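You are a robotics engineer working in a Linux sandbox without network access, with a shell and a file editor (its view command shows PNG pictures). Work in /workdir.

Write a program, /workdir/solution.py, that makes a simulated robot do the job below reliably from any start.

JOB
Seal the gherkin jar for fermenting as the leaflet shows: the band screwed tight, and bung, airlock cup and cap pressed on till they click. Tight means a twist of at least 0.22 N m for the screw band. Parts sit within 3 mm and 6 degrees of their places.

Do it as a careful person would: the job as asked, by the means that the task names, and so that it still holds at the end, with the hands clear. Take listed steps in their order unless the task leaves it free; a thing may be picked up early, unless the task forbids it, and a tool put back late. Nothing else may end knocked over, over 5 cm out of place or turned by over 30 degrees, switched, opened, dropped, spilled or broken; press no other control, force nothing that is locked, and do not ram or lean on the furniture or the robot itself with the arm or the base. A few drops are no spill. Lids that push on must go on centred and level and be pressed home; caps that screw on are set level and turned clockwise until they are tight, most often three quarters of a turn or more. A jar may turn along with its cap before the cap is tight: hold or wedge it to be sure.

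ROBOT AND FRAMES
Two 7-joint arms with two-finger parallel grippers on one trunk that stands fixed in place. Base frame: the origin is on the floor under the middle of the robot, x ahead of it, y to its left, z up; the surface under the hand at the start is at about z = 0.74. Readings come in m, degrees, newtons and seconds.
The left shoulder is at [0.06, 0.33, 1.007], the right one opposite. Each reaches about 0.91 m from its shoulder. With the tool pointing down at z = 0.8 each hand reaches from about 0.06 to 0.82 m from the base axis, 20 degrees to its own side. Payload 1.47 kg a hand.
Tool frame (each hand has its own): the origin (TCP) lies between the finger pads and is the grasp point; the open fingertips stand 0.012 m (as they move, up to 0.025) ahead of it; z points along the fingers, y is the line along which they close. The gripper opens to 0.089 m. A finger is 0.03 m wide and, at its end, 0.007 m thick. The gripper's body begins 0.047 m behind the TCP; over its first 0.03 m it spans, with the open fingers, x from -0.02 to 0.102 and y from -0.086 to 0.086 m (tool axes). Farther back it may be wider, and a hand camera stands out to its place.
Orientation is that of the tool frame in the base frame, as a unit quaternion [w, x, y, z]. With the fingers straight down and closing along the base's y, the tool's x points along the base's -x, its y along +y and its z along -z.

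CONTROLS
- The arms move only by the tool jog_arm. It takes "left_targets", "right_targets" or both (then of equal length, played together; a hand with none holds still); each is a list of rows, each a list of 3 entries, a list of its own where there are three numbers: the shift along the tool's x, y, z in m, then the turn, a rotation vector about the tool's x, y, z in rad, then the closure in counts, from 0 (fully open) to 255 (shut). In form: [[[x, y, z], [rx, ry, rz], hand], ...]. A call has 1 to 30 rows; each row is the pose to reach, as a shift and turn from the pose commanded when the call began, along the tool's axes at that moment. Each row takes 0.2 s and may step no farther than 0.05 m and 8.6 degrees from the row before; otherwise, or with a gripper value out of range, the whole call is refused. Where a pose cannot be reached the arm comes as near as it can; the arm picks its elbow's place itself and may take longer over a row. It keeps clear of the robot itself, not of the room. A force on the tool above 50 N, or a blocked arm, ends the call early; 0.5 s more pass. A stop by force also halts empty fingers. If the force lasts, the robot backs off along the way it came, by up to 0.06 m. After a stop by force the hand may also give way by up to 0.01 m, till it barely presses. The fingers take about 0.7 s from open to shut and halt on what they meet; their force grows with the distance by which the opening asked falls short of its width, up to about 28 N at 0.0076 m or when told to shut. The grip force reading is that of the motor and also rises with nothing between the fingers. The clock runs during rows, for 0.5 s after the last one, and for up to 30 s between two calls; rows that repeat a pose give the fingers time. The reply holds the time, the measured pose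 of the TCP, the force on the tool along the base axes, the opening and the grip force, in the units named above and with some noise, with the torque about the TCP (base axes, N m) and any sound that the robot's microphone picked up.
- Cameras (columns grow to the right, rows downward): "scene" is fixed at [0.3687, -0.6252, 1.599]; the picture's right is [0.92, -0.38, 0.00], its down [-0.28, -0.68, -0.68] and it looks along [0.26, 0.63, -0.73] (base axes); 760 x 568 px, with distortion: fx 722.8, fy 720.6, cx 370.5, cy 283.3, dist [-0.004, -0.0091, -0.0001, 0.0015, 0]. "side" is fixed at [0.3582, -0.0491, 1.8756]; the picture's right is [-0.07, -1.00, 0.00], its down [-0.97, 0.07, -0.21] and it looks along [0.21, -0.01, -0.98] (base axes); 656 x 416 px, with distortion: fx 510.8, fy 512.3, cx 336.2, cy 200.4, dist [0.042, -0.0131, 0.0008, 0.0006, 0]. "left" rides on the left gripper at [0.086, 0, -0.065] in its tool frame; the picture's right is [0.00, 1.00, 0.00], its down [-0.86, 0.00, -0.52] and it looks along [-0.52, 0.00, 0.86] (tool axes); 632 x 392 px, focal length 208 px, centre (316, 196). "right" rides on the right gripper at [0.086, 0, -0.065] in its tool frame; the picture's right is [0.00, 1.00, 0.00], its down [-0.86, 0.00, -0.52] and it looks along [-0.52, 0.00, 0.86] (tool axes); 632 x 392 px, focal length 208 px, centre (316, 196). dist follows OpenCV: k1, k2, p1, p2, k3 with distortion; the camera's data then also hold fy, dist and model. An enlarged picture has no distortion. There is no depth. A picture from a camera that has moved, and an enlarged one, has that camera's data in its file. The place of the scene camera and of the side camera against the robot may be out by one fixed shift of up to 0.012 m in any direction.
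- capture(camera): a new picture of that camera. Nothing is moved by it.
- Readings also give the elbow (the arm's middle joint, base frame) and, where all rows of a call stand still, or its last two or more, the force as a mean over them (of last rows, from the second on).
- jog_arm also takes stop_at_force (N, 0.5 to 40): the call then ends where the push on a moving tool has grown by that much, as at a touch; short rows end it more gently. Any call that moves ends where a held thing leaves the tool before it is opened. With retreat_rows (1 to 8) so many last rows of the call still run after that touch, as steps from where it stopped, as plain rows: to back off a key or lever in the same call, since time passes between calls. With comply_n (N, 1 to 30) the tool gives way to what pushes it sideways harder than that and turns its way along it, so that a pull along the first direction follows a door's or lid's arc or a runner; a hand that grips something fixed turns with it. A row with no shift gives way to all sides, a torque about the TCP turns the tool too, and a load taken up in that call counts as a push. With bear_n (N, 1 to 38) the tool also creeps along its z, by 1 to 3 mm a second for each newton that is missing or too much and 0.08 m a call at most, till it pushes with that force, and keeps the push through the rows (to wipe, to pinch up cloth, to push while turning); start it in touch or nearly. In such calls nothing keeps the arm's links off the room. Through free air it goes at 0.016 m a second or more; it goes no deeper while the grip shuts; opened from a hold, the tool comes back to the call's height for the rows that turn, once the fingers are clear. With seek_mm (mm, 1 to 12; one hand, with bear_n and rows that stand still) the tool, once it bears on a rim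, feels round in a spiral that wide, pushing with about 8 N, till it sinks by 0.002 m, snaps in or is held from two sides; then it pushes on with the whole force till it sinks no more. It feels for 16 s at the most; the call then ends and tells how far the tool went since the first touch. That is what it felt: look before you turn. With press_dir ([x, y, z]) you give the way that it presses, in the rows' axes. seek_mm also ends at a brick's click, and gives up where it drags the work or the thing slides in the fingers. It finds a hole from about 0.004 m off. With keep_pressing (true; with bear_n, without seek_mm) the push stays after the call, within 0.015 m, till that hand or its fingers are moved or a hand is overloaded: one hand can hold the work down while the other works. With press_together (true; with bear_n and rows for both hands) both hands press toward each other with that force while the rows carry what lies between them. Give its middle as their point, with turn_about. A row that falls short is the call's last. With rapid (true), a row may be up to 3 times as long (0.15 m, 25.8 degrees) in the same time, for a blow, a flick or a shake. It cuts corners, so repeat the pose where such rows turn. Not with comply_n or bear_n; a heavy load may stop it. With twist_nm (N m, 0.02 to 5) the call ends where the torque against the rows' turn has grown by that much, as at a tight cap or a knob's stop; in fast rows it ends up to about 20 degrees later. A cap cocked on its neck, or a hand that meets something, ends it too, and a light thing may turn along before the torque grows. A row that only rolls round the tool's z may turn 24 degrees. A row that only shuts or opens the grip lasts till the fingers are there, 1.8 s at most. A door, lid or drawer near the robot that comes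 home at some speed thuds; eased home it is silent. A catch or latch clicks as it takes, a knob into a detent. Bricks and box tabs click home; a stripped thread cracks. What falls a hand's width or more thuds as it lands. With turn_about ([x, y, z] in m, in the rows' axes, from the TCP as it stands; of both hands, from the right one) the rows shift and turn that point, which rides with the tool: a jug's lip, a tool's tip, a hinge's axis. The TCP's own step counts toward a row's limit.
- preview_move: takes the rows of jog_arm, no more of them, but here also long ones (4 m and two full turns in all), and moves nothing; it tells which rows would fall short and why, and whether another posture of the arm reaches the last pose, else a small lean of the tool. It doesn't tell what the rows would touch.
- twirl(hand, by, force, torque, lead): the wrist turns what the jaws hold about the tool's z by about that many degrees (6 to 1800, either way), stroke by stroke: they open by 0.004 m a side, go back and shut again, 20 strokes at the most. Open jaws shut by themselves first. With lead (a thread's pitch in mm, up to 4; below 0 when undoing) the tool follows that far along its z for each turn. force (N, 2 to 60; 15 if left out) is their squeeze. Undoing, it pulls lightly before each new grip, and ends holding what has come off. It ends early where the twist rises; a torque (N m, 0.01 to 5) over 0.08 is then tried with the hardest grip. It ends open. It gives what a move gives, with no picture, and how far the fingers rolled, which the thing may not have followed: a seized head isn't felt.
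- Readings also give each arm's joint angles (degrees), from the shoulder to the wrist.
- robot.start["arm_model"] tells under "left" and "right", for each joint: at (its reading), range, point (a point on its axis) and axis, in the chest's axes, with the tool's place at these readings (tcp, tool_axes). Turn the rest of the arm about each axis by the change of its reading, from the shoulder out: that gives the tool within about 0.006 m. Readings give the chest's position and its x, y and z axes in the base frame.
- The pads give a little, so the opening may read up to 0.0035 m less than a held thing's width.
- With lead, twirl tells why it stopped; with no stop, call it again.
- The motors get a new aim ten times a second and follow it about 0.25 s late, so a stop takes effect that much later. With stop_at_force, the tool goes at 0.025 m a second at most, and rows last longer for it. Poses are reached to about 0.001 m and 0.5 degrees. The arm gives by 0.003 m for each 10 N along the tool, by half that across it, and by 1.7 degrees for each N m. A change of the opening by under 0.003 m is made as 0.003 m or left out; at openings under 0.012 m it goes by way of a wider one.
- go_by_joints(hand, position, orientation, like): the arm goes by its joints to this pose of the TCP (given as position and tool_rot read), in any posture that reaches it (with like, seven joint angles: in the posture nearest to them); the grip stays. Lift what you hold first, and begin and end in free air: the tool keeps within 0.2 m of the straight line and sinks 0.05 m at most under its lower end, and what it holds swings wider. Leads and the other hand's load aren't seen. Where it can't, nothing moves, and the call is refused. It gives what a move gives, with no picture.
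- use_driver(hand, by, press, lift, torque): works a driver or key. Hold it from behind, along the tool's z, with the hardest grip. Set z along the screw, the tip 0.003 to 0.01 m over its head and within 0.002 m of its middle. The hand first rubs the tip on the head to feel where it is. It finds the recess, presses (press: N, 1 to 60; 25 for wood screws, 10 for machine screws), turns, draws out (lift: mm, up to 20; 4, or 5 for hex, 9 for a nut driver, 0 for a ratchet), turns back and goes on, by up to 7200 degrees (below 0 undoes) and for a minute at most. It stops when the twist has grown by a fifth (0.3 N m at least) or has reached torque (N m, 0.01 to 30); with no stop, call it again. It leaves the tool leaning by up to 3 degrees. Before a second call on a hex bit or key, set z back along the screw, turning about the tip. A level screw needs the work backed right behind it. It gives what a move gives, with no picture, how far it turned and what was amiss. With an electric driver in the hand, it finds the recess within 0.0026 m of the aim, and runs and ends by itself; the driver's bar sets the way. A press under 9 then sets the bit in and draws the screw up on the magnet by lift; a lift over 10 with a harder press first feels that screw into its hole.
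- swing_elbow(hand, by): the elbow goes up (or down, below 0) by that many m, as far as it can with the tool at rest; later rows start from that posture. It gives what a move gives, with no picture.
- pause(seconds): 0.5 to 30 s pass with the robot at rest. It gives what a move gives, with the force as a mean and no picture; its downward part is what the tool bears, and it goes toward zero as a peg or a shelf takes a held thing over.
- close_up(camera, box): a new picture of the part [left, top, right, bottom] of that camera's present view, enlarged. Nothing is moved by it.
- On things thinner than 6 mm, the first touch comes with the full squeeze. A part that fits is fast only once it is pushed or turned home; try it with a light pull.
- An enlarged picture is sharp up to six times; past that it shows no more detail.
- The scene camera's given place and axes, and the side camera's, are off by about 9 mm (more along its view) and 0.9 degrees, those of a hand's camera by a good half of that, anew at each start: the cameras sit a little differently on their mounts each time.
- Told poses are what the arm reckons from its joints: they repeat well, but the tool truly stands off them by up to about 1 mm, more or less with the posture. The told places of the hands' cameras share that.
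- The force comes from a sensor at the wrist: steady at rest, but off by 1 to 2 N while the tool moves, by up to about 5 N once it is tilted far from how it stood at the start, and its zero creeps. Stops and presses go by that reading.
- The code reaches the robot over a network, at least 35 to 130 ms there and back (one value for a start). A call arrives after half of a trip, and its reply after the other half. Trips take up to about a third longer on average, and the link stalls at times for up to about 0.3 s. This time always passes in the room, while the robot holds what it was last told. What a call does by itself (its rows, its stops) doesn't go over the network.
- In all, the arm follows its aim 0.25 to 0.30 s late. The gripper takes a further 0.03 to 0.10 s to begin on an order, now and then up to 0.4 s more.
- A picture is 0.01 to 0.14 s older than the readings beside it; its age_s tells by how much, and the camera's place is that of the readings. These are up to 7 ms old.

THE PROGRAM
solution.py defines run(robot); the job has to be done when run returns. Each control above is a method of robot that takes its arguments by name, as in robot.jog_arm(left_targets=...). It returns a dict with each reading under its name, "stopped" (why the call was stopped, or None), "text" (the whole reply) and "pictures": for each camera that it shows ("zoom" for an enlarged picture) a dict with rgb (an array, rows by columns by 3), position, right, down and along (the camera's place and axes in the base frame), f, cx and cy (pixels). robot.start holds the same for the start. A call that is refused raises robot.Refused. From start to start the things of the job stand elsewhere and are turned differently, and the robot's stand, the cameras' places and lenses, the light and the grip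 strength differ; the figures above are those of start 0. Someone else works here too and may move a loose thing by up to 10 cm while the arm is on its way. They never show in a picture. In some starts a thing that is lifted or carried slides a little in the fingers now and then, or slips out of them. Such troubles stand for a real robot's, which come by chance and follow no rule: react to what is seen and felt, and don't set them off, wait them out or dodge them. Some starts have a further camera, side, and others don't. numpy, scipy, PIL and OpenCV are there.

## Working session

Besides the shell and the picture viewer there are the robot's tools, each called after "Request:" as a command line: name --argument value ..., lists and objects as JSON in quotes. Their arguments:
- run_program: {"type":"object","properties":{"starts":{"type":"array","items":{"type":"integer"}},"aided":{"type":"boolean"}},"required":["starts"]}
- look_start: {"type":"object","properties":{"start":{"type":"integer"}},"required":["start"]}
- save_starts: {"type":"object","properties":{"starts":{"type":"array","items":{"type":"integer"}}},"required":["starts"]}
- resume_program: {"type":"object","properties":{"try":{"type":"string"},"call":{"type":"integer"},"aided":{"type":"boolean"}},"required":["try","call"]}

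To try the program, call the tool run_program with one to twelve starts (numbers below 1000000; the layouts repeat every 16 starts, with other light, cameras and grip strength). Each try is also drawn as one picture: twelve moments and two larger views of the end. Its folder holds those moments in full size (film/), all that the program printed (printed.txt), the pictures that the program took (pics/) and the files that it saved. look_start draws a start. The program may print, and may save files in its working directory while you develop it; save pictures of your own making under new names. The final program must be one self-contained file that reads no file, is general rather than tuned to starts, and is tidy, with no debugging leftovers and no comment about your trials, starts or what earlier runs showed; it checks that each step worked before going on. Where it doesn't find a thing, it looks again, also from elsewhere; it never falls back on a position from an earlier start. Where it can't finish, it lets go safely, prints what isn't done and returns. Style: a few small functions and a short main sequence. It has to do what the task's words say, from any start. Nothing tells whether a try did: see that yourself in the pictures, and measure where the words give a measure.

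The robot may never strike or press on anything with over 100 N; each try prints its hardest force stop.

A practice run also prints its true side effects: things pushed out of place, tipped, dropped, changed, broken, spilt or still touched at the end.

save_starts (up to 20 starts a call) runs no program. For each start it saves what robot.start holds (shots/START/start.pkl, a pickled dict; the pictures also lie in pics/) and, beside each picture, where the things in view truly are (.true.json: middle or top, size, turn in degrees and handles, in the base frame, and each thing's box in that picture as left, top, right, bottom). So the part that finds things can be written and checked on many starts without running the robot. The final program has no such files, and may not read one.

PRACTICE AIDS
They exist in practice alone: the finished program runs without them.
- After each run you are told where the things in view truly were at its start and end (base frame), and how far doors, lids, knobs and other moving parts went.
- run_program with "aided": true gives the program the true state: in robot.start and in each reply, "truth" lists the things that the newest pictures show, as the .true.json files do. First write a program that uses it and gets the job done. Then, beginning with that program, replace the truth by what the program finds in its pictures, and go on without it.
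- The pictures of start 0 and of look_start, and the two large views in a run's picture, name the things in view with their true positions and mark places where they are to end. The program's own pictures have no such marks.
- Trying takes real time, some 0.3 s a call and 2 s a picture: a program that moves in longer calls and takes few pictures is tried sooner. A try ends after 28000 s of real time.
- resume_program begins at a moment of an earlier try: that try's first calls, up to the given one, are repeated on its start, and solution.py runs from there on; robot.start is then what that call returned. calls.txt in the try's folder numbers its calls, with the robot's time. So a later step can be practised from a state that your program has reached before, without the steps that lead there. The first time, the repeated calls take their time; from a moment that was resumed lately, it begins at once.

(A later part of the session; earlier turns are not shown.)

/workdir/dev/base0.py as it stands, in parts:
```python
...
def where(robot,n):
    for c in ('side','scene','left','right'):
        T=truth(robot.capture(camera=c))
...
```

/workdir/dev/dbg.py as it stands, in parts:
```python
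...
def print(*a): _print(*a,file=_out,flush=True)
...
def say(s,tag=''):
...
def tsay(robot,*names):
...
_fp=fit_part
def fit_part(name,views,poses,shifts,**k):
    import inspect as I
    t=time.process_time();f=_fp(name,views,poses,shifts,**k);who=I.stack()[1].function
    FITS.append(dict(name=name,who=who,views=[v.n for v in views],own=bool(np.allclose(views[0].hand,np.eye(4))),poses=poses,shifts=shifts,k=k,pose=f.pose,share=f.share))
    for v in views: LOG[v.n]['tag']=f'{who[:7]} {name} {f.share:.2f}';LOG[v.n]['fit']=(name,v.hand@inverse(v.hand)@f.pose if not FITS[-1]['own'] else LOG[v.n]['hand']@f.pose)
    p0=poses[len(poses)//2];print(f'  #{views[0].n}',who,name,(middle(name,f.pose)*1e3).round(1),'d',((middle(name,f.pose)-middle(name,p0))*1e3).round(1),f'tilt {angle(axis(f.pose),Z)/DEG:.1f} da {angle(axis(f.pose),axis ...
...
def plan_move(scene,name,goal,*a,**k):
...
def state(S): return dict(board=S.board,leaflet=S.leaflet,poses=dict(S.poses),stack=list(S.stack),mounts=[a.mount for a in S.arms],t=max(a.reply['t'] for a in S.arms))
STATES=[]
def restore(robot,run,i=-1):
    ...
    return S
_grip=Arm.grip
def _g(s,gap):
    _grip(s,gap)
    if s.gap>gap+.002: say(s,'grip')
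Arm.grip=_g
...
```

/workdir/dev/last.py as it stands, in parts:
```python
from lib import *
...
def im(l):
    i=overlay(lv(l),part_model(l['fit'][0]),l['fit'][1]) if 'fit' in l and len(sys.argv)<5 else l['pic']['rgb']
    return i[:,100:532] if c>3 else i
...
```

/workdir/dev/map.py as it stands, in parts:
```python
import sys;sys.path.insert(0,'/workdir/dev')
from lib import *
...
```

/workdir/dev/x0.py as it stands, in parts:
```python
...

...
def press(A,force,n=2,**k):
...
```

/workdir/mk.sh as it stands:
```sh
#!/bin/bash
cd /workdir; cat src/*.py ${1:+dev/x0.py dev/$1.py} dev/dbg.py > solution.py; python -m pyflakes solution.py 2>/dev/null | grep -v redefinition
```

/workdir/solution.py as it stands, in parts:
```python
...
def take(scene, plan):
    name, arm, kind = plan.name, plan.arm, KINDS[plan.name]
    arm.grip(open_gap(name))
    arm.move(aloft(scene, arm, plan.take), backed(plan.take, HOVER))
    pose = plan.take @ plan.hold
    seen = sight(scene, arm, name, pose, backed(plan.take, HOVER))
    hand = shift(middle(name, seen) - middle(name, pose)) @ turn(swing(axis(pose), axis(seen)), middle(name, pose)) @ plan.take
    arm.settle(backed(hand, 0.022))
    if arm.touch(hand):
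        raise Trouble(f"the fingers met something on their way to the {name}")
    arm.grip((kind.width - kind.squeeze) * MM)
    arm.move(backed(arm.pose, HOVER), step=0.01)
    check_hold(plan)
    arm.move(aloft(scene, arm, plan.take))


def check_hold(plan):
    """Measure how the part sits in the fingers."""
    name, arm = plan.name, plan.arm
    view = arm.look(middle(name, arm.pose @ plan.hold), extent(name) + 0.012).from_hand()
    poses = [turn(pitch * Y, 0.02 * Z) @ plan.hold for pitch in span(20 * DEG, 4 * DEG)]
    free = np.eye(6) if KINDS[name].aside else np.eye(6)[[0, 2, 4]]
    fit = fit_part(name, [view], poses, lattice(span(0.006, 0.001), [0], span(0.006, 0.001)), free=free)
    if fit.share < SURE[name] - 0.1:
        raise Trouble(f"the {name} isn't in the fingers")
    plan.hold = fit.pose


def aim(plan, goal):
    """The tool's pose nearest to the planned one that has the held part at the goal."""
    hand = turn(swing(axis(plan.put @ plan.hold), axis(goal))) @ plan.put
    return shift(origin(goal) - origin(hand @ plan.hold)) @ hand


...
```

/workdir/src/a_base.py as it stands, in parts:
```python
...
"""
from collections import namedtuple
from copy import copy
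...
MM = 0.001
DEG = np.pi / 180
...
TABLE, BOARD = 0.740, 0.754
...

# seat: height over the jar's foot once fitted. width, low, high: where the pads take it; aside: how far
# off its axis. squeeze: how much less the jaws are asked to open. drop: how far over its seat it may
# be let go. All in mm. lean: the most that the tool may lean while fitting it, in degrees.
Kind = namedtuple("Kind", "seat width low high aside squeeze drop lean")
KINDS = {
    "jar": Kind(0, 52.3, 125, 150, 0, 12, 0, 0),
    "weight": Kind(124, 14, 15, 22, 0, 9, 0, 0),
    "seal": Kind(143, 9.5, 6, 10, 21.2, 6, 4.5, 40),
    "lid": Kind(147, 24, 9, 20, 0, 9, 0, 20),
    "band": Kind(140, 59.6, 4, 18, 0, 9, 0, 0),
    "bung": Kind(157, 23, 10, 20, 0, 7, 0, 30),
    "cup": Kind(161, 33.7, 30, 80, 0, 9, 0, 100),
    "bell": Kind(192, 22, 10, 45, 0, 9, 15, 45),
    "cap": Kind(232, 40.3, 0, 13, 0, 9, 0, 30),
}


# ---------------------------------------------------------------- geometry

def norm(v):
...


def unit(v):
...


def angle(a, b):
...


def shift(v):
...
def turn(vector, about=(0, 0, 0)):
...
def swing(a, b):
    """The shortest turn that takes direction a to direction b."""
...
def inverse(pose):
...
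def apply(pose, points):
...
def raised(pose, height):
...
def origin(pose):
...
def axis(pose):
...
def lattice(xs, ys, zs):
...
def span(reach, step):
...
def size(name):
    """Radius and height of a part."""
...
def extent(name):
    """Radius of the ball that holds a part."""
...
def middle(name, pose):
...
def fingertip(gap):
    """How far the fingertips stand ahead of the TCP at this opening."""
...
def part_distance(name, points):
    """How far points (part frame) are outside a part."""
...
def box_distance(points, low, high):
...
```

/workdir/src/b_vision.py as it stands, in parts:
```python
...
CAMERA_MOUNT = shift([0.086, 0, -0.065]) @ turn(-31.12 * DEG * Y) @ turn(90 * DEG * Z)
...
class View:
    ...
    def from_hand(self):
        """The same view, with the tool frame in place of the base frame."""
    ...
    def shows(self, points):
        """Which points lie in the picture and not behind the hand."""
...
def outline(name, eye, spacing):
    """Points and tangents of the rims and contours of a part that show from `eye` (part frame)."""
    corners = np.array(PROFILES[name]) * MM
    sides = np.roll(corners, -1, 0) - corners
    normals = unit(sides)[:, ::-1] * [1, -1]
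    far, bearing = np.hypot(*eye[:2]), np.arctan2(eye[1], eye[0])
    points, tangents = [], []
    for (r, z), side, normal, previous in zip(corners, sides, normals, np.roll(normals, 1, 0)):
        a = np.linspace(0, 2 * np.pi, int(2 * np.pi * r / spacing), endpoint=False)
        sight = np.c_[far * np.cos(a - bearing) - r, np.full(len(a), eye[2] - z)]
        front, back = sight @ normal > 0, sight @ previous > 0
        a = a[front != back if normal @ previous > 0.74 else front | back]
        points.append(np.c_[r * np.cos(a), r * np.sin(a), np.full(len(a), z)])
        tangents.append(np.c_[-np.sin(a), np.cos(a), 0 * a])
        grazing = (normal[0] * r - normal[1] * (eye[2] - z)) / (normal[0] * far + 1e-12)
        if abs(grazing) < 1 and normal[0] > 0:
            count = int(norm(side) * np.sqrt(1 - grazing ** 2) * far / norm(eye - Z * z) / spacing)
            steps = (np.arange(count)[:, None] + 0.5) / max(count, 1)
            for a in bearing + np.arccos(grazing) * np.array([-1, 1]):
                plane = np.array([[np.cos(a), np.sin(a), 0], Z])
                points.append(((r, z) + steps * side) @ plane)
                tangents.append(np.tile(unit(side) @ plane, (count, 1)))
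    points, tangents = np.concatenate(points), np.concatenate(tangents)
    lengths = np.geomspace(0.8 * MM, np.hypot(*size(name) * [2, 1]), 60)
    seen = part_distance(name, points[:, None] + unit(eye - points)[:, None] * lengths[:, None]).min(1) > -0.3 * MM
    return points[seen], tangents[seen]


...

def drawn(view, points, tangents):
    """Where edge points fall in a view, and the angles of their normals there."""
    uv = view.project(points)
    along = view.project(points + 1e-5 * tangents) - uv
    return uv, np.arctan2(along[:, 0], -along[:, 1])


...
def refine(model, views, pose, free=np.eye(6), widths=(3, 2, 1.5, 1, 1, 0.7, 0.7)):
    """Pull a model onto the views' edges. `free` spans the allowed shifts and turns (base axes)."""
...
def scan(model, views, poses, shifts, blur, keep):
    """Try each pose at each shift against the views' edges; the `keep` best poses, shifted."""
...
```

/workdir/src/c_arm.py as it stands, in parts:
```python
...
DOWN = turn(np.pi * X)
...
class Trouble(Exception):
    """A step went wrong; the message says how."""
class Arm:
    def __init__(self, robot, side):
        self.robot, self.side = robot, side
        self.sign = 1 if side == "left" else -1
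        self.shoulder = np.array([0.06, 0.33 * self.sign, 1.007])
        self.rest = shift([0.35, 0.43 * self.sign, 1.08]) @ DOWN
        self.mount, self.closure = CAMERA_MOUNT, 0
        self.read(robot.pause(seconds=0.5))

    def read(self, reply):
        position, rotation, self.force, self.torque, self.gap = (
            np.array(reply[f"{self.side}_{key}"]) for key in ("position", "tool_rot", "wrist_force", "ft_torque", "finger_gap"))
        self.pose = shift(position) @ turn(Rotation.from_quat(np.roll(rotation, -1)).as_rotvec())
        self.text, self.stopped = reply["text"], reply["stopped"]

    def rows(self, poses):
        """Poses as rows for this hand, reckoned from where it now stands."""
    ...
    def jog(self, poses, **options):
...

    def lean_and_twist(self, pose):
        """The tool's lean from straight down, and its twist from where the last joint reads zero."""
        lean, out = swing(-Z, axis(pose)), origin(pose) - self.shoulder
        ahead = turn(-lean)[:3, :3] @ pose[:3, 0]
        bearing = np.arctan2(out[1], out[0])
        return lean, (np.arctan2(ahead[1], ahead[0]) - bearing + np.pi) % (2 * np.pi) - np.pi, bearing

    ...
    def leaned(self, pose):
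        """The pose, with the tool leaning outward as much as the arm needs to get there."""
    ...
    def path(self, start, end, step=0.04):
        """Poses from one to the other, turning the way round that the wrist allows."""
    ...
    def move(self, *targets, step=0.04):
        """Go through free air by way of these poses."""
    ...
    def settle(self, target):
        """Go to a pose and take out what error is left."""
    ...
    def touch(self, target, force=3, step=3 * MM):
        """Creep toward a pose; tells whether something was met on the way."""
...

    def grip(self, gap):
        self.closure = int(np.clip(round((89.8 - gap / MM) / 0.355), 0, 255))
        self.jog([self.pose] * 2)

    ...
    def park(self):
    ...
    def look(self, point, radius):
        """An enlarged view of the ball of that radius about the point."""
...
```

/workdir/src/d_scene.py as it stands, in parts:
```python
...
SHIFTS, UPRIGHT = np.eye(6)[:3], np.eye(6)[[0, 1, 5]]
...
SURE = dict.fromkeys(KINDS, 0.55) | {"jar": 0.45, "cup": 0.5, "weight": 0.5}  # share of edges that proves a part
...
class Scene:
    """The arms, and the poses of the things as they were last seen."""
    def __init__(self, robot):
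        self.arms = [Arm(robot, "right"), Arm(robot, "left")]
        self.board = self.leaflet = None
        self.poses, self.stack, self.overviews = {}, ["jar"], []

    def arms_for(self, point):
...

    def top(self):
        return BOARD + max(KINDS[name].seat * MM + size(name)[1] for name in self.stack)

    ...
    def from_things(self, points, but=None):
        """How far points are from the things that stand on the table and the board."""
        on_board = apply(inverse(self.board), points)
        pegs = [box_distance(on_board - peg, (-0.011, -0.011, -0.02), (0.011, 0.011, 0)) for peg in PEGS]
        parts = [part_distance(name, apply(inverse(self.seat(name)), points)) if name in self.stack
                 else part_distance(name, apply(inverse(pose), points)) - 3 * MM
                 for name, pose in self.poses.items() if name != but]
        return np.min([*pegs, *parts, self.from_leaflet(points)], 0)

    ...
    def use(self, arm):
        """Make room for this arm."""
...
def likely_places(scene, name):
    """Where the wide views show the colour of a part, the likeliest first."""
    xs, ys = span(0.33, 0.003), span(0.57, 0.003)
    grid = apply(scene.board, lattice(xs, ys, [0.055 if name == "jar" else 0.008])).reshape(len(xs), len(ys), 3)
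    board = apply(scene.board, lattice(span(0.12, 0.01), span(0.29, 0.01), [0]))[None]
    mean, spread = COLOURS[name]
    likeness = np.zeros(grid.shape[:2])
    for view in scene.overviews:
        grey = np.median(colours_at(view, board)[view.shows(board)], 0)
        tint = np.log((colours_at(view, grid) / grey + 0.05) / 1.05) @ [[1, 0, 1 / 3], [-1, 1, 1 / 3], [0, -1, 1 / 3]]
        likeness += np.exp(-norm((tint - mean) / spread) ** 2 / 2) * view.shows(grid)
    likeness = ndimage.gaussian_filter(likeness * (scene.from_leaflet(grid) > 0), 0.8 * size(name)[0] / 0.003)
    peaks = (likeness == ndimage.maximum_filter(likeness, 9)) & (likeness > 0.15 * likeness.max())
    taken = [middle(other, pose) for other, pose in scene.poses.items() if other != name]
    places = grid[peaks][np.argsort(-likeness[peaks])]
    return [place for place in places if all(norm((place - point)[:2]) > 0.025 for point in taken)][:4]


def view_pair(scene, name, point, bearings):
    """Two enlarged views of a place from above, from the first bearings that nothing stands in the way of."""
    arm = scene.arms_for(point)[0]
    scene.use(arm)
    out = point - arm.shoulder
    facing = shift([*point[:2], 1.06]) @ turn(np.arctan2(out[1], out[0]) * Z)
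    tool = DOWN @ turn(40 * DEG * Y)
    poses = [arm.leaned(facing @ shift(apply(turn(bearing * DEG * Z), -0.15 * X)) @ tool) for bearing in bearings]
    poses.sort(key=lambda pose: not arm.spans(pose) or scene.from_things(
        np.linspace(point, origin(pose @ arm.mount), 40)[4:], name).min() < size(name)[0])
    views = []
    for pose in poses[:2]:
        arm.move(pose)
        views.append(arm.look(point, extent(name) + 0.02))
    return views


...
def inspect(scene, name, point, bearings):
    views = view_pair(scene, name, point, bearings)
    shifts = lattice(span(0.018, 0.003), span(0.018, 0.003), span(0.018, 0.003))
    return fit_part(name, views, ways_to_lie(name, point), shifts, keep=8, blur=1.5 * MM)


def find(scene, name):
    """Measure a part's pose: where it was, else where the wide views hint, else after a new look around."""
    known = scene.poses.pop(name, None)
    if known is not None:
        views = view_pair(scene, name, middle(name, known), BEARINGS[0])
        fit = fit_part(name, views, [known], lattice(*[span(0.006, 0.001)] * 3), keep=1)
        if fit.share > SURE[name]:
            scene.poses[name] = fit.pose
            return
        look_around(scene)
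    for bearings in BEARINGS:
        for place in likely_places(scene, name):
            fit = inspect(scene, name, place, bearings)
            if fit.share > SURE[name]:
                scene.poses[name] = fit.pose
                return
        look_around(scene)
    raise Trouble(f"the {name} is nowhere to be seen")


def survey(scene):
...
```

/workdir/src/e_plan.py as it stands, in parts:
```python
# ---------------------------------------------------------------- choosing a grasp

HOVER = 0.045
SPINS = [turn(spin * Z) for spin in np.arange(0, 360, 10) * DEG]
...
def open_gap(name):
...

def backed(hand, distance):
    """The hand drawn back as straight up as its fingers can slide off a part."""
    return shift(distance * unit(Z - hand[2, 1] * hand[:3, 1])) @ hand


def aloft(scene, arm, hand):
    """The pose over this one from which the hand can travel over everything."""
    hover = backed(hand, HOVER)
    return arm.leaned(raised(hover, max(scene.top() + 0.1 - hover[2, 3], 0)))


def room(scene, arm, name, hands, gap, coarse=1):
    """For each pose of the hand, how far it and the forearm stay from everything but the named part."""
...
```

View /workdir/runs/022_start13/pics/307_zoom.png

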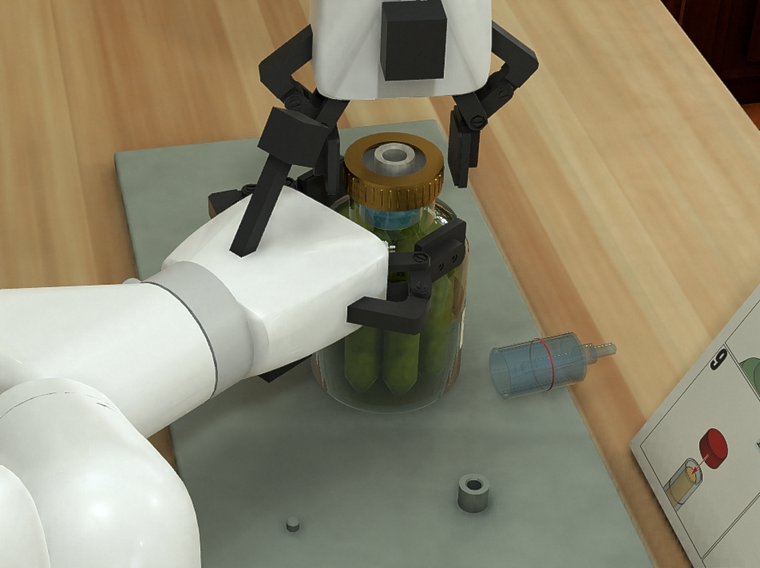

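```bash
cd /workdir && grep ' grip l' runs/023*/out.txt | tail -1; python dev/last.py - 2:8 3
```

```text
487 grip l [ 449.8 -129.8  779.9] F [-0.1  0.8  2.9] T [-0.05  0.09  0.02] gap 0.0189 8.2 []
```

View /workdir/pics/m.png

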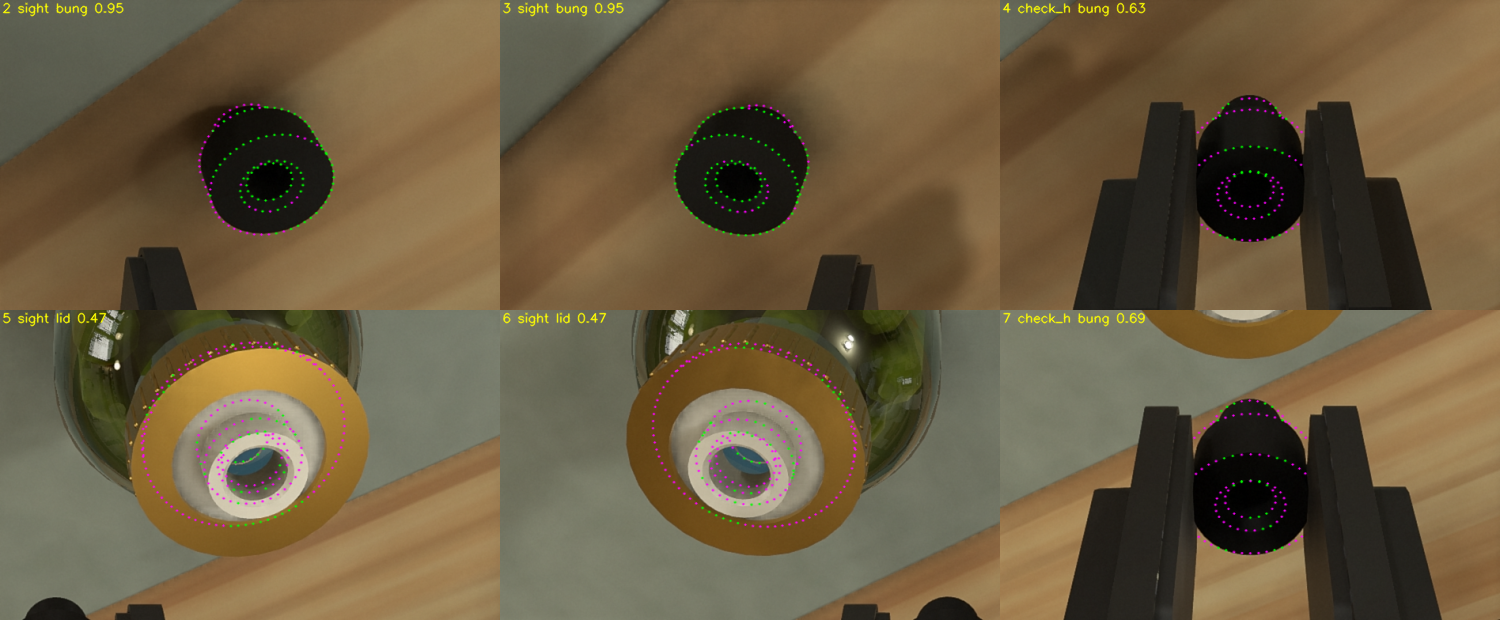

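```bash
cd /workdir && python - <<'E'
def sub(f,a,b):
    s=open(f).read();assert s.count(a)==1,(f,a,s.count(a));open(f,'w').write(s.replace(a,b))
open('dev/sub.py','w').write('''def sub(f,a,b):
    import glob
    f=glob.glob('/workdir/src/'+f+'*')[0] if '/' not in f else f
    s=open(f).read();assert s.count(a)==1,(f,a,s.count(a));open(f,'w').write(s.replace(a,b))
def cut(f,a,b,new):
    import glob
    f=glob.glob('/workdir/src/'+f+'*')[0] if '/' not in f else f
    s=open(f).read();i=s.index(a);j=s.index(b,i+1) if b else len(s);open(f,'w').write(s[:i]+new+s[j:])
''')
import sys;sys.path.insert(0,'dev')
from sub import *
cut('a_','# seat: height','\n\n# ------','''# seat: height over the jar's foot once fitted. width, low, high: where the pads take it; aside: how far
# off its axis. squeeze: how much less the jaws are asked to open. drop: how far over its seat it is let
# go. proud: how far over its seat it may stand before it is pressed or screwed home. All in mm.
# lean: the most that the tool may lean while fitting it, in degrees.
Kind = namedtuple("Kind", "seat width low high aside squeeze drop proud lean")
KINDS = {
    "jar": Kind(0, 52.3, 125, 150, 0, 15, 0, 0, 45),
    "weight": Kind(124, 14, 15, 22, 0, 9, 0, 4, 0),
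    "seal": Kind(143, 9.5, 6, 10, 21.2, 6, 4.5, 10, 40),
    "lid": Kind(147, 24, 9, 20, 0, 9, 0, 4, 20),
    "band": Kind(140, 59.6, 4, 18, 0, 9, 0, 9, 0),
    "bung": Kind(157, 23, 10, 20, 0, 7, 0, 8, 30),
    "cup": Kind(161, 33.7, 30, 80, 0, 9, 0, 10, 100),
    "bell": Kind(192, 22, 10, 45, 0, 9, 15, 4, 45),
    "cap": Kind(232, 40.3, 0, 13, 0, 9, 0, 8, 30),
}
PARTS = list(KINDS)[1:]
CLEAR = ("jar", "cup")
''')
# composite models
sub('b_','''"""Points and tangents of the rims and contours of a part that show from `eye` (part frame)."""''','''"""Points and tangents of the rims and contours of a part that face the eye (part frame)."""''')
cut('b_','''    points, tangents = np.concatenate(points), np.concatenate(tangents)
    lengths''','def drawn','''    return np.concatenate(points), np.concatenate(tangents)


def part_model(names, coarse=1):
    """A function that gives the edges that a view shows of these parts, fitted together, for a pose of the first."""
    places = {name: Z * (KINDS[name].seat - KINDS[names[0]].seat) * MM for name in names}

    def model(view, pose):
        eye, edges = apply(inverse(pose), origin(view.pose)), []
        for name, place in places.items():
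            points, tangents = outline(name, eye - place, coarse * np.hypot(*size(name)) / 16)
            points += place
            rays = points + unit(eye - points) * np.geomspace(0.8 * MM, 2 * extent(name), 60)[:, None, None]
            seen = view.shows(apply(pose, points))
            for other in {name, *places.keys() - CLEAR}:
                seen &= part_distance(other, rays - places[other]).min(0) > -0.3 * MM
            edges.append(np.array([apply(pose, points[seen]), tangents[seen] @ pose[:3, :3].T]))
        return np.concatenate(edges, 1)
    return model


''')
cut('b_','def fit_part',None,'''def fit_part(names, views, poses, shifts, keep=3, free=np.eye(6), blur=1.2 * MM):
    starts = scan(part_model(names, 2), views, poses, shifts, blur, keep)
    return max((refine(part_model(names), views, pose, free) for pose in starts), key=lambda fit: fit.score)


''')
sub('c_',"self.mount, self.closure = CAMERA_MOUNT, 0","self.mount, self.closure, self.clicks = CAMERA_MOUNT, 0, 0")
sub('c_','''reply["text"], reply["stopped"]
''','''reply["text"], reply["stopped"]
        self.clicks += len(re.findall("heard.*(snap|click)", self.text))
''')
sub('a_','from collections','import re\nfrom collections')
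sub('c_','''    def grip(self''','''    def press(self, force, rows=10, **options):
        """Push straight down, then ease off."""
        down = (-Z @ self.pose[:3, :3]).tolist()
        self.jog([self.pose] * rows, bear_n=force, press_dir=down, **options)
        if not self.stopped:
            self.jog([self.pose] * 6, bear_n=1, press_dir=down)

    def grip(self''')
sub('c_','''    def lean_and_twist(self, pose):
        """The tool's lean from straight down, and its twist from where the last joint reads zero."""
        lean, out = swing(-Z, axis(pose)), origin(pose) - self.shoulder
        ahead = turn(-lean)[:3, :3] @ pose[:3, 0]
        bearing = np.arctan2(out[1], out[0])
''','''    def bearing(self, point):
        return np.arctan2(point[1] - self.shoulder[1], point[0] - self.shoulder[0])

    def facing(self, point):
        """The frame at that point with x away from the shoulder and z up."""
        return shift(point) @ turn(self.bearing(point) * Z)

    def lean_and_twist(self, pose):
        """The tool's lean from straight down, and its twist from where the last joint reads zero."""
        lean, bearing = swing(-Z, axis(pose)), self.bearing(origin(pose))
        ahead = turn(-lean)[:3, :3] @ pose[:3, 0]
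''')
sub('d_','''        self.board = self.leaflet = None
''','''        self.board = self.leaflet = self.carried = None
''')
sub('d_','''    def top(self):''','''    def centre_on(self, point):
        """Take the jar to stand upright on the board under this point."""
        self.poses["jar"] = shift([*point[:2], BOARD])

    def group(self, name):
        """The part, and those that are looked for together with it."""
        if name == "jar":
            return [part for part in self.stack if part != "weight"]
        return [name, "band"] if name == "lid" and "band" in self.stack else [name]

    def top(self):''')
sub('d_','''    out = point - arm.shoulder
    facing = shift([*point[:2], 1.06]) @ turn(np.arctan2(out[1], out[0]) * Z)
''','''    facing = arm.facing([*point[:2], max(1.06, point[2] + 0.12)])
''')
sub('d_','return fit_part(name, views, ways','return fit_part(scene.group(name), views, ways')
sub('d_','fit = fit_part(name, views, [known]','fit = fit_part(scene.group(name), views, [known]')
sub('d_','for other, pose in scene.poses.items() if other != name]','for other, pose in scene.poses.items() if other not in scene.stack]')
sub('d_','''        parts = [part_distance(name, apply(inverse(self.seat(name)), points)) if name in self.stack
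                 else part_distance(name, apply(inverse(pose), points)) - 3 * MM
                 for name, pose in self.poses.items() if name != but]''','''        parts = [part_distance(name, apply(inverse(self.seat(name)), points)) if name in self.stack
                 else part_distance(name, apply(inverse(pose), points)) - 3 * MM
                 for name, pose in self.poses.items() if name not in (self.stack if but == "jar" else [but])]''')
sub('e_','''def backed(hand, distance):''','''def backed(hand, distance=HOVER):''')
s=open('src/e_plan.py').read().replace('backed(hand, HOVER)','backed(hand)');open('src/e_plan.py','w').write(s)
sub('dev/dbg.py',"def fit_part(name,views,poses,shifts,**k):\n","def fit_part(names,views,poses,shifts,**k):\n    name=names[0]\n")
sub('dev/dbg.py',"f=_fp(name,","f=_fp(names,")
sub('dev/dbg.py',"dict(name=name,who","dict(name=names,who")
sub('dev/dbg.py',"['fit']=(name,","['fit']=(names,")
sub('dev/last.py',"part_model(l['fit'][0])","part_model([l['fit'][0]] if isinstance(l['fit'][0],str) else l['fit'][0])")
E
cat > src/f_steps.py <<'E'
# ---------------------------------------------------------------- taking and leaving a part

def sight(scene, arm, name, pose, free=np.eye(6)):
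    """Measure a part from two places near the hand's present one."""
    hand = arm.pose
    spots = [hand @ shift(step) for step in (-0.05 * Y, 0.05 * Y, 0.05 * X, -0.03 * X, 0 * X)]
    spots = [arm.leaned(raised(spot, max(hand[2, 3] - spot[2, 3], 0))) for spot in spots]
    spots = [spot for spot in spots if room(scene, arm, None, arm.path(hand, spot, 0.02), round(float(arm.gap), 3)).min() > 3 * MM]
    views = []
    for spot in spots[:2] or [hand]:
        arm.move(hand, spot)
        views.append(arm.look(middle(name, pose), extent(name) + 0.01))
    arm.move(hand)
    fit = fit_part(scene.group(name), views, [pose], lattice(*[span(0.008, 0.001)] * 3), keep=1, free=free)
    if fit.share < SURE[name] - 0.1:
        raise Trouble(f"the {name} isn't where it should be")
    return fit.pose


def grasp(scene, plan):
    """Look at the part from close by, and close the fingers on it."""
    name, arm, kind = plan.name, plan.arm, KINDS[plan.name]
    scene.use(arm)
    arm.grip(open_gap(name))
    arm.move(aloft(scene, arm, plan.take), backed(plan.take))
    pose = plan.take @ plan.hold
    seen = scene.poses[name] = sight(scene, arm, name, pose)
    plan.take = shift(middle(name, seen) - middle(name, pose)) @ turn(swing(axis(pose), axis(seen)), middle(name, pose)) @ plan.take
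    arm.settle(backed(plan.take, 0.03))
    if arm.touch(plan.take):
        raise Trouble(f"the fingers met something on their way to the {name}")
    arm.grip((kind.width - kind.squeeze) * MM)


def check_hold(plan):
    """Measure how the part sits in the fingers."""
    name, arm = plan.name, plan.arm
    view = arm.look(middle(name, arm.pose @ plan.hold), extent(name) + 0.012).from_hand()
    poses = [turn(pitch * Y, 0.02 * Z) @ plan.hold for pitch in span(20 * DEG, 4 * DEG)]
    # The seal can swivel in its pinch. The bung is squashed, so its size doesn't tell how far away it is.
    free = {"seal": [0, 1, 2, 3, 4, 5], "bung": [2, 4]}.get(name, [0, 2, 4])
    shifts = lattice(span(0.006 * (0 in free), 0.001), [0], span(0.006, 0.001))
    fit = fit_part([name], [view], poses, shifts, free=np.eye(6)[free])
    if fit.share < SURE[name] - 0.1:
        raise Trouble(f"the {name} isn't in the fingers")
    plan.hold = fit.pose


def take(scene, plan):
    grasp(scene, plan)
    scene.carried = plan
    plan.arm.move(backed(plan.arm.pose), step=0.01)
    check_hold(plan)
    plan.arm.move(aloft(scene, plan.arm, plan.take))


def aim(plan, goal):
    """The tool's pose nearest to the planned one that has the held part at the goal."""
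    hand = turn(swing(axis(plan.put @ plan.hold), axis(goal))) @ plan.put
    return shift(origin(goal) - origin(hand @ plan.hold)) @ hand


def let_go(scene, plan):
    name, arm, hand = plan.name, plan.arm, plan.arm.pose
    arm.grip((KINDS[name].width + (2.5 if name == "weight" else 8)) * MM)
    scene.poses[name], scene.carried = hand @ plan.hold, None
    arm.move(backed(hand), step=0.01)


def set_down(scene, plan, hand):
    """Carry the held part to this pose of the tool and leave it there."""
    arm = plan.arm
    arm.move(aloft(scene, arm, hand), backed(hand), raised(hand, 0.015))
    arm.touch(raised(hand, -0.004), step=2 * MM)
    let_go(scene, plan)
    arm.move(aloft(scene, arm, hand))


# ---------------------------------------------------------------- bringing things within reach

def shoulder_distances(scene, points):
    """Level distances to the nearer and to the farther shoulder."""
    return np.sort([norm((points - arm.shoulder)[..., :2]) for arm in scene.arms], 0)


def jar_is_handy(scene):
    jar = scene.poses["jar"]
    near, far = shoulder_distances(scene, origin(jar))
    return near < 0.65 and far < 0.8 and angle(axis(jar), Z) < 5 * DEG and abs(jar[2, 3] - BOARD) < 0.007


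def jar_spots(scene):
    """Places on the board where the jar would be handy, best first, and how far it has to be lifted on the way."""
    start = origin(scene.poses["jar"]) * [1, 1, 0] + BOARD * Z
    spots = apply(scene.board, lattice(span(0.07, 0.01), span(0.24, 0.01), [0]))
    near, far = shoulder_distances(scene, spots)
    free = scene.from_things(np.linspace(start, spots, 25) + 0.008 * Z, "jar") - size("jar")[0]
    blocked = free.min(0) < np.minimum(free[0] - MM, 0.005)
    costs = norm(spots - start) + 2 * np.maximum(0.04 - free[-1], 0) + blocked
    good = (near < 0.635) & (far < 0.78) & (free[-1] > 0.008)
    return [(spots[k], 0.06 if blocked[k] else 0.004) for k in np.argsort(costs) if good[k]]


def move_jar(scene):
    """Stand the jar where one hand reaches it from above and the other from the side."""
    jar = scene.poses["jar"]
    sunk = BOARD - jar[2, 3] + size("jar")[0] * norm(axis(jar)[:2])
    for spot, lift in jar_spots(scene)[:24:4]:
        if plan := plan_move(scene, "jar", shift(spot), KINDS["jar"].lean):
            grasp(scene, plan)
            plan.arm.move(raised(plan.take, lift + sunk + SAG), raised(plan.put, lift + SAG), step=0.005)
            plan.arm.move(plan.put, step=0.002)
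            let_go(scene, plan)
            scene.poses["jar"] = sight(scene, plan.arm, "jar", shift(spot))
            plan.arm.move(aloft(scene, plan.arm, plan.put))
            return
    raise Trouble("the jar can't be brought within reach")


SAG = 0.006


def free_spots(scene, name):
    """A few level places with room around them, near to both arms."""
    spots = lattice(0.52 + span(0.1, 0.01), span(0.3, 0.01), [0])
    edge = box_distance(apply(inverse(scene.board), spots), (-0.13, -0.3, -9), (0.13, 0.3, 9))
    spots[:, 2] = np.where(edge < 0, BOARD, TABLE)
    free = np.minimum(scene.from_things(spots + 0.01 * Z, name) - 0.015, abs(edge)) - extent(name)
    from_jar = norm((spots - origin(scene.poses["jar"]))[:, :2])
    costs = np.maximum(shoulder_distances(scene, spots)[1], 0.6) - 2 * np.minimum(free, 0.03) - 2 * np.minimum(from_jar, 0.17)
    chosen = []
    for k in np.argsort(costs):
        if free[k] > 0.003 and all(norm(spots[k] - spot) > 0.07 for spot in chosen):
            chosen.append(spots[k])
    return chosen[:3]


def plan_fitting(scene, name):
    return plan_move(scene, name, scene.seat(name), KINDS[name].lean, KINDS[name].drop * MM)


def plan_staging(scene, name, moves):
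    """Plan a move to a free spot from which the part can be fitted after at most so many moves in all."""
    for spot in free_spots(scene, name):
        on_side = shift(size(name)[0] * Z) @ turn(90 * DEG * Y) @ shift(-size(name)[1] / 2 * Z)
        lying = [shift(spot) @ turn(bearing * DEG * Z) @ on_side for bearing in (0, 45, -45, 90, -90, 135, -135, 180)]
        for goal in lying if name == "cup" or moves > 1 else [shift(spot)]:
            then = copy(scene)
            then.poses = scene.poses | {name: goal}
            plan = plan_move(scene, name, goal)
            if plan and (plan_staging(then, name, moves - 1) if moves > 1 else plan_fitting(then, name)):
                return plan
    return None


def fetch(scene, name):
    """Take a part so that it can be fitted; if need be, first set it down another way and take it anew."""
    for _ in range(4):
        if plan := plan_fitting(scene, name):
            take(scene, plan)
            return plan
        plan = plan_staging(scene, name, 1) or plan_staging(scene, name, 2)
        if not plan:
            break
        goal = plan.put @ plan.hold
        take(scene, plan)
        set_down(scene, plan, aim(plan, goal))
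        find(scene, name)
    raise Trouble(f"no hand can take the {name} as it lies")


E
cat > src/g_fit.py <<'E'
# ---------------------------------------------------------------- fitting a part

GOES_ON = {"weight": "jar", "seal": "jar", "lid": "seal", "band": "lid", "bung": "lid", "cup": "bung", "bell": "cup", "cap": "cup"}
PRESSES = {"seal": (0.036, 15), "bung": (0.008, 38), "cup": (0.018, 38), "cap": (0.014, 38)}  # opening, force
TIGHT = 0.33


def mouth(name, pose):
    return apply(pose, size(name)[1] * Z)


def measure_stack(scene, arm, name):
    """Measure a part on the jar, and the jar's place by it."""
    scene.poses[name] = sight(scene, arm, name, scene.seat(name), np.eye(6) if name == "cup" else SHIFTS)
    scene.centre_on(mouth(name, scene.poses[name]))


def put_on(scene, plan):
    """Carry the held part over the jar, lower it into its place and let go."""
    name, arm, kind = plan.name, plan.arm, KINDS[plan.name]
    clear = scene.top() - BOARD - kind.seat * MM + 0.006
    arm.move(aloft(scene, arm, plan.put), arm.leaned(raised(plan.put, clear + 0.035)))
    measure_stack(scene, arm, GOES_ON[name])
    check_hold(plan)
    home = aim(plan, scene.seat(name))
    arm.settle(raised(home, clear))
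    arm.touch(raised(home, (kind.drop - 2) * MM), force=2, step=MM)
    if name in ("lid", "band", "bung", "cup", "cap") and arm.pose[2, 3] - home[2, 3] > (kind.proud - 2) * MM:
        arm.press(10, rows=2, seek_mm=4)
    if arm.pose[2, 3] - home[2, 3] > max(kind.proud, kind.drop + 3) * MM:
        raise Trouble(f"the {name} doesn't go into its place")
    if name not in ("weight", "seal", "bell"):
        scene.centre_on(origin(arm.pose @ plan.hold))
    let_go(scene, plan)


def is_on(scene, name):
    """Whether the part was last seen in its place, if perhaps not yet pressed or screwed home."""
    off = inverse(scene.seat(name)) @ scene.poses[name]
    return norm(off[:2, 3]) < 0.005 and abs(off[2, 3]) < KINDS[name].proud * MM and angle(axis(off), Z) < 10 * DEG


def hand_over_jar(scene, height, gap):
    """Bring the nearer hand upright over the jar; gives it and its pose with the fingertips at that height."""
    point = origin(scene.poses["jar"]) + (height + fingertip(gap)) * Z
    arm = scene.arms_for(point)[0]
    hand = arm.facing(point) @ DOWN
    scene.use(arm)
    arm.move(aloft(scene, arm, raised(arm.pose, -HOVER)), aloft(scene, arm, hand))
    arm.grip(gap)
    arm.settle(raised(hand, max(scene.top() - BOARD - height, 0) + 0.018))
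    return arm, hand


def centre_seal(scene):
    """The seal is as wide as the neck, so closing the jaws on both, from two sides, centres it."""
    arm, hand = hand_over_jar(scene, 0.142, 0.066)
    for twist in (45, -45):
        arm.touch(hand @ turn(twist * DEG * Z))
        arm.grip(0.051)
        arm.grip(0.066)
    scene.centre_on(origin(arm.pose))


def press_home(scene, name):
    gap, force = PRESSES[name]
    arm, hand = hand_over_jar(scene, KINDS[name].seat * MM + size(name)[1], gap)
    if not arm.touch(raised(hand, -0.005), step=2 * MM):
        raise Trouble(f"the {name} isn't under the fingertips")
    arm.press(force)
    arm.move(arm.leaned(backed(hand)))
    return arm


def hold_jar(scene, arm):
    """Grip the jar's shoulder from the side; gives the way back out."""
    hand = arm.facing(origin(scene.poses["jar"]) + 0.126 * Z) @ DOWN @ turn(90 * DEG * Y) @ shift(-0.003 * Z)
    way = [raised(hand, 0.008), raised(hand @ shift(-0.09 * Z), 0.008), raised(hand @ shift(-0.12 * Z), 0.1)]
    arm.grip(0.09)
    arm.move(way[2], way[1])
    if arm.touch(way[0], force=4):
        raise Trouble("the fingers met something on their way to the jar")
    arm.touch(hand, force=6)
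    arm.grip(0.075)
    return way


def screw_band(scene):
    """One hand holds the jar while the other turns the band, stroke by stroke, till it is tight."""
    arm, hand = hand_over_jar(scene, 0.145, 0.071)
    holder, = set(scene.arms) - {arm}
    start = holder.facing(origin(hand)) @ turn(50 * DEG * Z) @ DOWN
    arm.settle(raised(start, 0.03))
    if arm.touch(start):
        raise Trouble("the fingers met something on their way to the band")
    way_out = hold_jar(scene, holder)
    try:
        for stroke in range(12):
            arm.grip(0.05)
            arm.jog([arm.pose @ turn(5 * k * DEG * Z) @ shift(min(k, 4) * (stroke == 0) * MM * Z) for k in range(1, 21)], twist_nm=0.15)
            stiff = arm.stopped
            arm.grip(0.071)
            arm.move(shift(origin(arm.pose) - origin(start)) @ start)
            if stiff and tighten(arm):
                return arm
        raise Trouble("the band doesn't get tight")
    finally:
        holder.grip(0.09)
        holder.move(*way_out)
        holder.park()
        arm.move(backed(start), backed(hand))


def tighten(arm):
    """Turn on by single degrees; tells whether the twist came up to what is wanted."""
    slack, twist = arm.torque[2], 0
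    arm.grip(0)
    for _ in range(15):
        arm.jog([arm.pose @ turn(DEG * Z)])
        twist = arm.torque[2] - slack
        if twist > TIGHT:
            break
    arm.grip(0.071)
    return twist > TIGHT


def check_seat(scene, arm, name):
    seat = scene.seat(name)
    pose = scene.poses[name] = sight(scene, arm, name, seat)
    off = inverse(seat) @ pose
    if norm(off[:2, 3]) > 0.006 or abs(off[2, 3]) > 0.0035 or angle(axis(off), Z) > 6 * DEG:
        raise Trouble(f"the {name} isn't seated")


def fit_on(scene, name):
    if not jar_is_handy(scene):
        move_jar(scene)
    scene.centre_on(mouth("jar", scene.poses["jar"]))
    arm = None
    if not is_on(scene, name):
        plan = fetch(scene, name)
        put_on(scene, plan)
        arm = plan.arm
    scene.stack.append(name)
    if name == "seal":
        centre_seal(scene)
    if name == "band":
        arm = screw_band(scene)
    if name in PRESSES:
        arm = press_home(scene, name)
    if arm:
        check_seat(scene, arm, name)
        arm.move(aloft(scene, arm, raised(arm.pose, -HOVER)))


# ---------------------------------------------------------------- the job

def clear_hands(scene):
    """Put back what is still held, and draw both hands away."""
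    for arm in scene.arms:
        if not scene.carried:
            arm.grip(arm.gap + 0.004)
        if arm.pose[2, 3] < scene.top() + 0.07:
            arm.move(arm.leaned(backed(arm.pose)), aloft(scene, arm, arm.pose), step=0.02)
    plan, scene.carried = scene.carried, None
    if plan and plan.arm.gap > (KINDS[plan.name].width - KINDS[plan.name].squeeze + 2) * MM:
        set_down(scene, plan, plan.take)
    for arm in scene.arms:
        arm.park()


def keep_trying(scene, name):
    for attempt in range(6):
        try:
            if attempt:
                find(scene, "jar")
                find(scene, name)
            return fit_on(scene, name)
        except Trouble as trouble:
            print(f"{name}: {trouble}")
            clear_hands(scene)
            scene.stack = [part for part in scene.stack if part != name]
    raise Trouble(f"the {name} could not be fitted")


def run(robot):
    scene = Scene(robot)
    try:
        survey(scene)
        for name in PARTS:
            keep_trying(scene, name)
        clear_hands(scene)
        print("The jar is sealed.")
    except Trouble as trouble:
        print(f"Stopped: {trouble}. Not fitted: {', '.join(name for name in PARTS if name not in scene.stack)}.")
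E
cat >> dev/dbg.py <<'E'
_jog=Arm.jog
def _j(s,poses,**o):
    _jog(s,poses,**o)
    if s.stopped or 'heard' in s.text or o.get('bear_n',0)>1:
        import inspect as I
        say(s,I.stack()[1].function+'<'+I.stack()[2].function+f' left {(s.pose[2,3]-poses[-1][2,3])*1e3:.1f}')
Arm.jog=_j
_ti=tighten
def tighten(arm):
    g=arm.grip;arm.grip=lambda gap:(gap and say(arm,'tight'),_grip(arm,gap));r=_ti(arm);del arm.grip;return r
_fo=fit_on
def fit_on(S,n):
    STATES.append(state(S));print('==',n,'state',len(STATES)-1,'t',STATES[-1]['t'])
    try: _fo(S,n)
    finally:
        if S.arms[0].robot.start.get('truth') is not None: tsay(S.arms[0].robot,n,'jar')
E
python - <<'E'
import sys;sys.path.insert(0,'/workdir/dev')
from sub import *
sub('/workdir/dev/dbg.py',"if s.gap>gap+.002: say","if s.gap>gap+.002 and gap!=.05: say")
E
cat > dev/x3.py <<'E'
def run(robot):
    S=restore(robot,'023_start13',-1);robot.start['truth']=[];S.centre_on([.6295,.0506])
    for n in ('cup','bell','cap'): fit_on(S,n)
    clear_hands(S)
E
./mk.sh x3
```

```text
(no output)
```

Request:
resume_program --try "runs/023_start13" --call 390 --aided true

```text
start 13: the program ran to its end; ended at 573 s after 4 calls; force stops 0; side effects: none; picture: runs/024_start13/film.png
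truly, at the start (base frame, m): gherkin jar middle [0.625, 0.053, 0.829], turned 93.0 degrees; pickle weight middle [0.441, 0.197, 0.751], turned -146.0 degrees; rubber jar seal middle [0.524, 0.051, 0.759], turned -147.0 degrees; holed jar lid middle [0.619, -0.061, 0.764], turned -149.0 degrees; airlock bell middle [0.686, -0.207, 0.777], turned -30.0 degrees; screw band middle [0.675, 0.305, 0.763], turned -68.0 degrees; rubber bung middle [0.448, -0.129, 0.75], turned 64.0 degrees; airlock cup middle [0.734, 0.016, 0.771], turned 153.0 degrees; airlock cap middle [0.546, -0.199, 0.761], turned -54.0 degrees
truly, at the end (base frame, m): gherkin jar middle [0.628, 0.052, 0.829], turned 92.0 degrees; pickle weight middle [0.628, 0.052, 0.889], turned -157.0 degrees; rubber jar seal middle [0.628, 0.051, 0.902], turned -149.0 degrees; holed jar lid middle [0.629, 0.051, 0.911], turned -133.0 degrees; airlock bell middle [0.686, -0.207, 0.777], turned -30.0 degrees; screw band middle [0.628, 0.052, 0.903], turned 74.0 degrees; rubber bung middle [0.629, 0.051, 0.921], turned 75.0 degrees; airlock cup middle [0.734, 0.019, 0.771], turned 96.0 degrees; airlock cap middle [0.546, -0.199, 0.761], turned -54.0 degrees
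solution.py", line 989, in fetch
    raise Trouble(f"no hand can take the {name} as it lies")
<run_path>.Trouble: no hand can take the cup as it lies
```

```bash
cd /workdir && cat runs/024*/out.txt; python dev/last.py - 0:40 8
```

```text
== cup state 0 t 543.1
PLAN cup [0.63  0.051 0.915] None 3.2s
PLAN cup [0.379 0.15  0.757] None 3.3s
PLAN cup [0.391 0.121 0.757] None 3.4s
PLAN cup [0.391 0.179 0.757] None 3.4s
PLAN cup [0.42  0.109 0.757] None 3.5s
PLAN cup [0.42  0.191 0.757] None 3.5s
PLAN cup [0.449 0.121 0.757] None 3.4s
PLAN cup [0.449 0.179 0.757] None 3.4s
PLAN cup [0.461 0.15  0.757] None 3.4s
PLAN cup [0.379 0.07  0.757] None 3.6s
PLAN cup [0.391 0.041 0.757] None 3.5s
PLAN cup [0.391 0.099 0.757] None 3.5s
PLAN cup [0.42  0.029 0.757] None 3.5s
PLAN cup [0.42  0.111 0.757] None 3.8s
PLAN cup [0.449 0.041 0.757] None 3.8s
PLAN cup [0.449 0.099 0.757] None 3.8s
PLAN cup [0.461 0.07  0.757] None 3.8s
PLAN cup [ 0.379 -0.01   0.757] None 3.5s
PLAN cup [ 0.391 -0.039  0.757] None 3.6s
PLAN cup [0.391 0.019 0.757] None 3.7s
PLAN cup [ 0.42  -0.051  0.757] None 3.8s
PLAN cup [0.42  0.031 0.757] None 3.8s
PLAN cup [ 0.449 -0.039  0.757] None 3.8s
PLAN cup [0.449 0.019 0.757] None 3.8s
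PLAN cup [ 0.461 -0.01   0.757] None 3.8s
PLAN cup [0.379 0.15  0.757] None 3.7s
PLAN cup [0.391 0.121 0.757] None 3.5s
PLAN cup [0.391 0.179 0.757] None 3.4s
PLAN cup [0.42  0.109 0.757] None 3.5s
PLAN cup [0.42  0.191 0.757] None 3.5s
PLAN cup [0.449 0.121 0.757] None 3.5s
PLAN cup [0.449 0.179 0.757] None 3.7s
PLAN cup [0.461 0.15  0.757] None 3.7s
PLAN cup [0.379 0.07  0.757] None 3.7s
PLAN cup [0.391 0.041 0.757] None 3.8s
PLAN cup [0.391 0.099 0.757] None 3.5s
PLAN cup [0.42  0.029 0.757] None 3.5s
PLAN cup [0.42  0.111 0.757] None 3.5s
PLAN cup [0.449 0.041 0.757] None 3.7s
PLAN cup [0.449 0.099 0.757] None 3.8s
PLAN cup [0.461 0.07  0.757] None 3.7s
PLAN cup [ 0.379 -0.01   0.757] None 3.7s
PLAN cup [ 0.391 -0.039  0.757] None 3.7s
PLAN cup [0.391 0.019 0.757] None 3.6s
PLAN cup [ 0.42  -0.051  0.757] None 3.3s
PLAN cup [0.42  0.031 0.757] None 3.4s
PLAN cup [ 0.449 -0.039  0.757] None 3.5s
PLAN cup [0.449 0.019 0.757] None 3.5s
PLAN cup [ 0.461 -0.01   0.757] None 3.5s
   TRUE [('cup', [0.734, 0.019, 0.771], 96.0, 90), ('jar', [0.628, 0.052, 0.829], 92.0, 0)]
Traceback (most recent call last):
  File "solution.py", line 1257, in run
    try: _run(robot)
         ~~~~^^^^^^^
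  File "solution.py", line 1204, in run
    for n in ('cup','bell','cap'): fit_on(S,n)
                                   ~~~~~~^^^^^
  File "solution.py", line 1273, in fit_on
    try: _fo(S,n)
         ~~~^^^^^
  File "solution.py", line 1132, in fit_on
    plan = fetch(scene, name)
  File "solution.py", line 989, in fetch
    raise Trouble(f"no hand can take the {name} as it lies")
<run_path>.Trouble: no hand can take the cup as it lies
Traceback (most recent call last):
  File "/workdir/dev/last.py", line 7, in <module>
    mont([im(L[i]) for i in I],'m',c,min(1500//c,632),[f"{i} {L[i]['tag']}" for i in I])
    ~~~~^^^^^^^^^^^^^^^^^^^^^^^^^^^^^^^^^^^^^^^^^^^^^^^^^^^^^^^^^^^^^^^^^^^^^^^^^^^^^^^^
  File "/workdir/dev/mont.py", line 4, in mont
    h=max(i.shape[0] for i in ims);W=max(i.shape[1] for i in ims)
ValueError: max() iterable argument is empty
```

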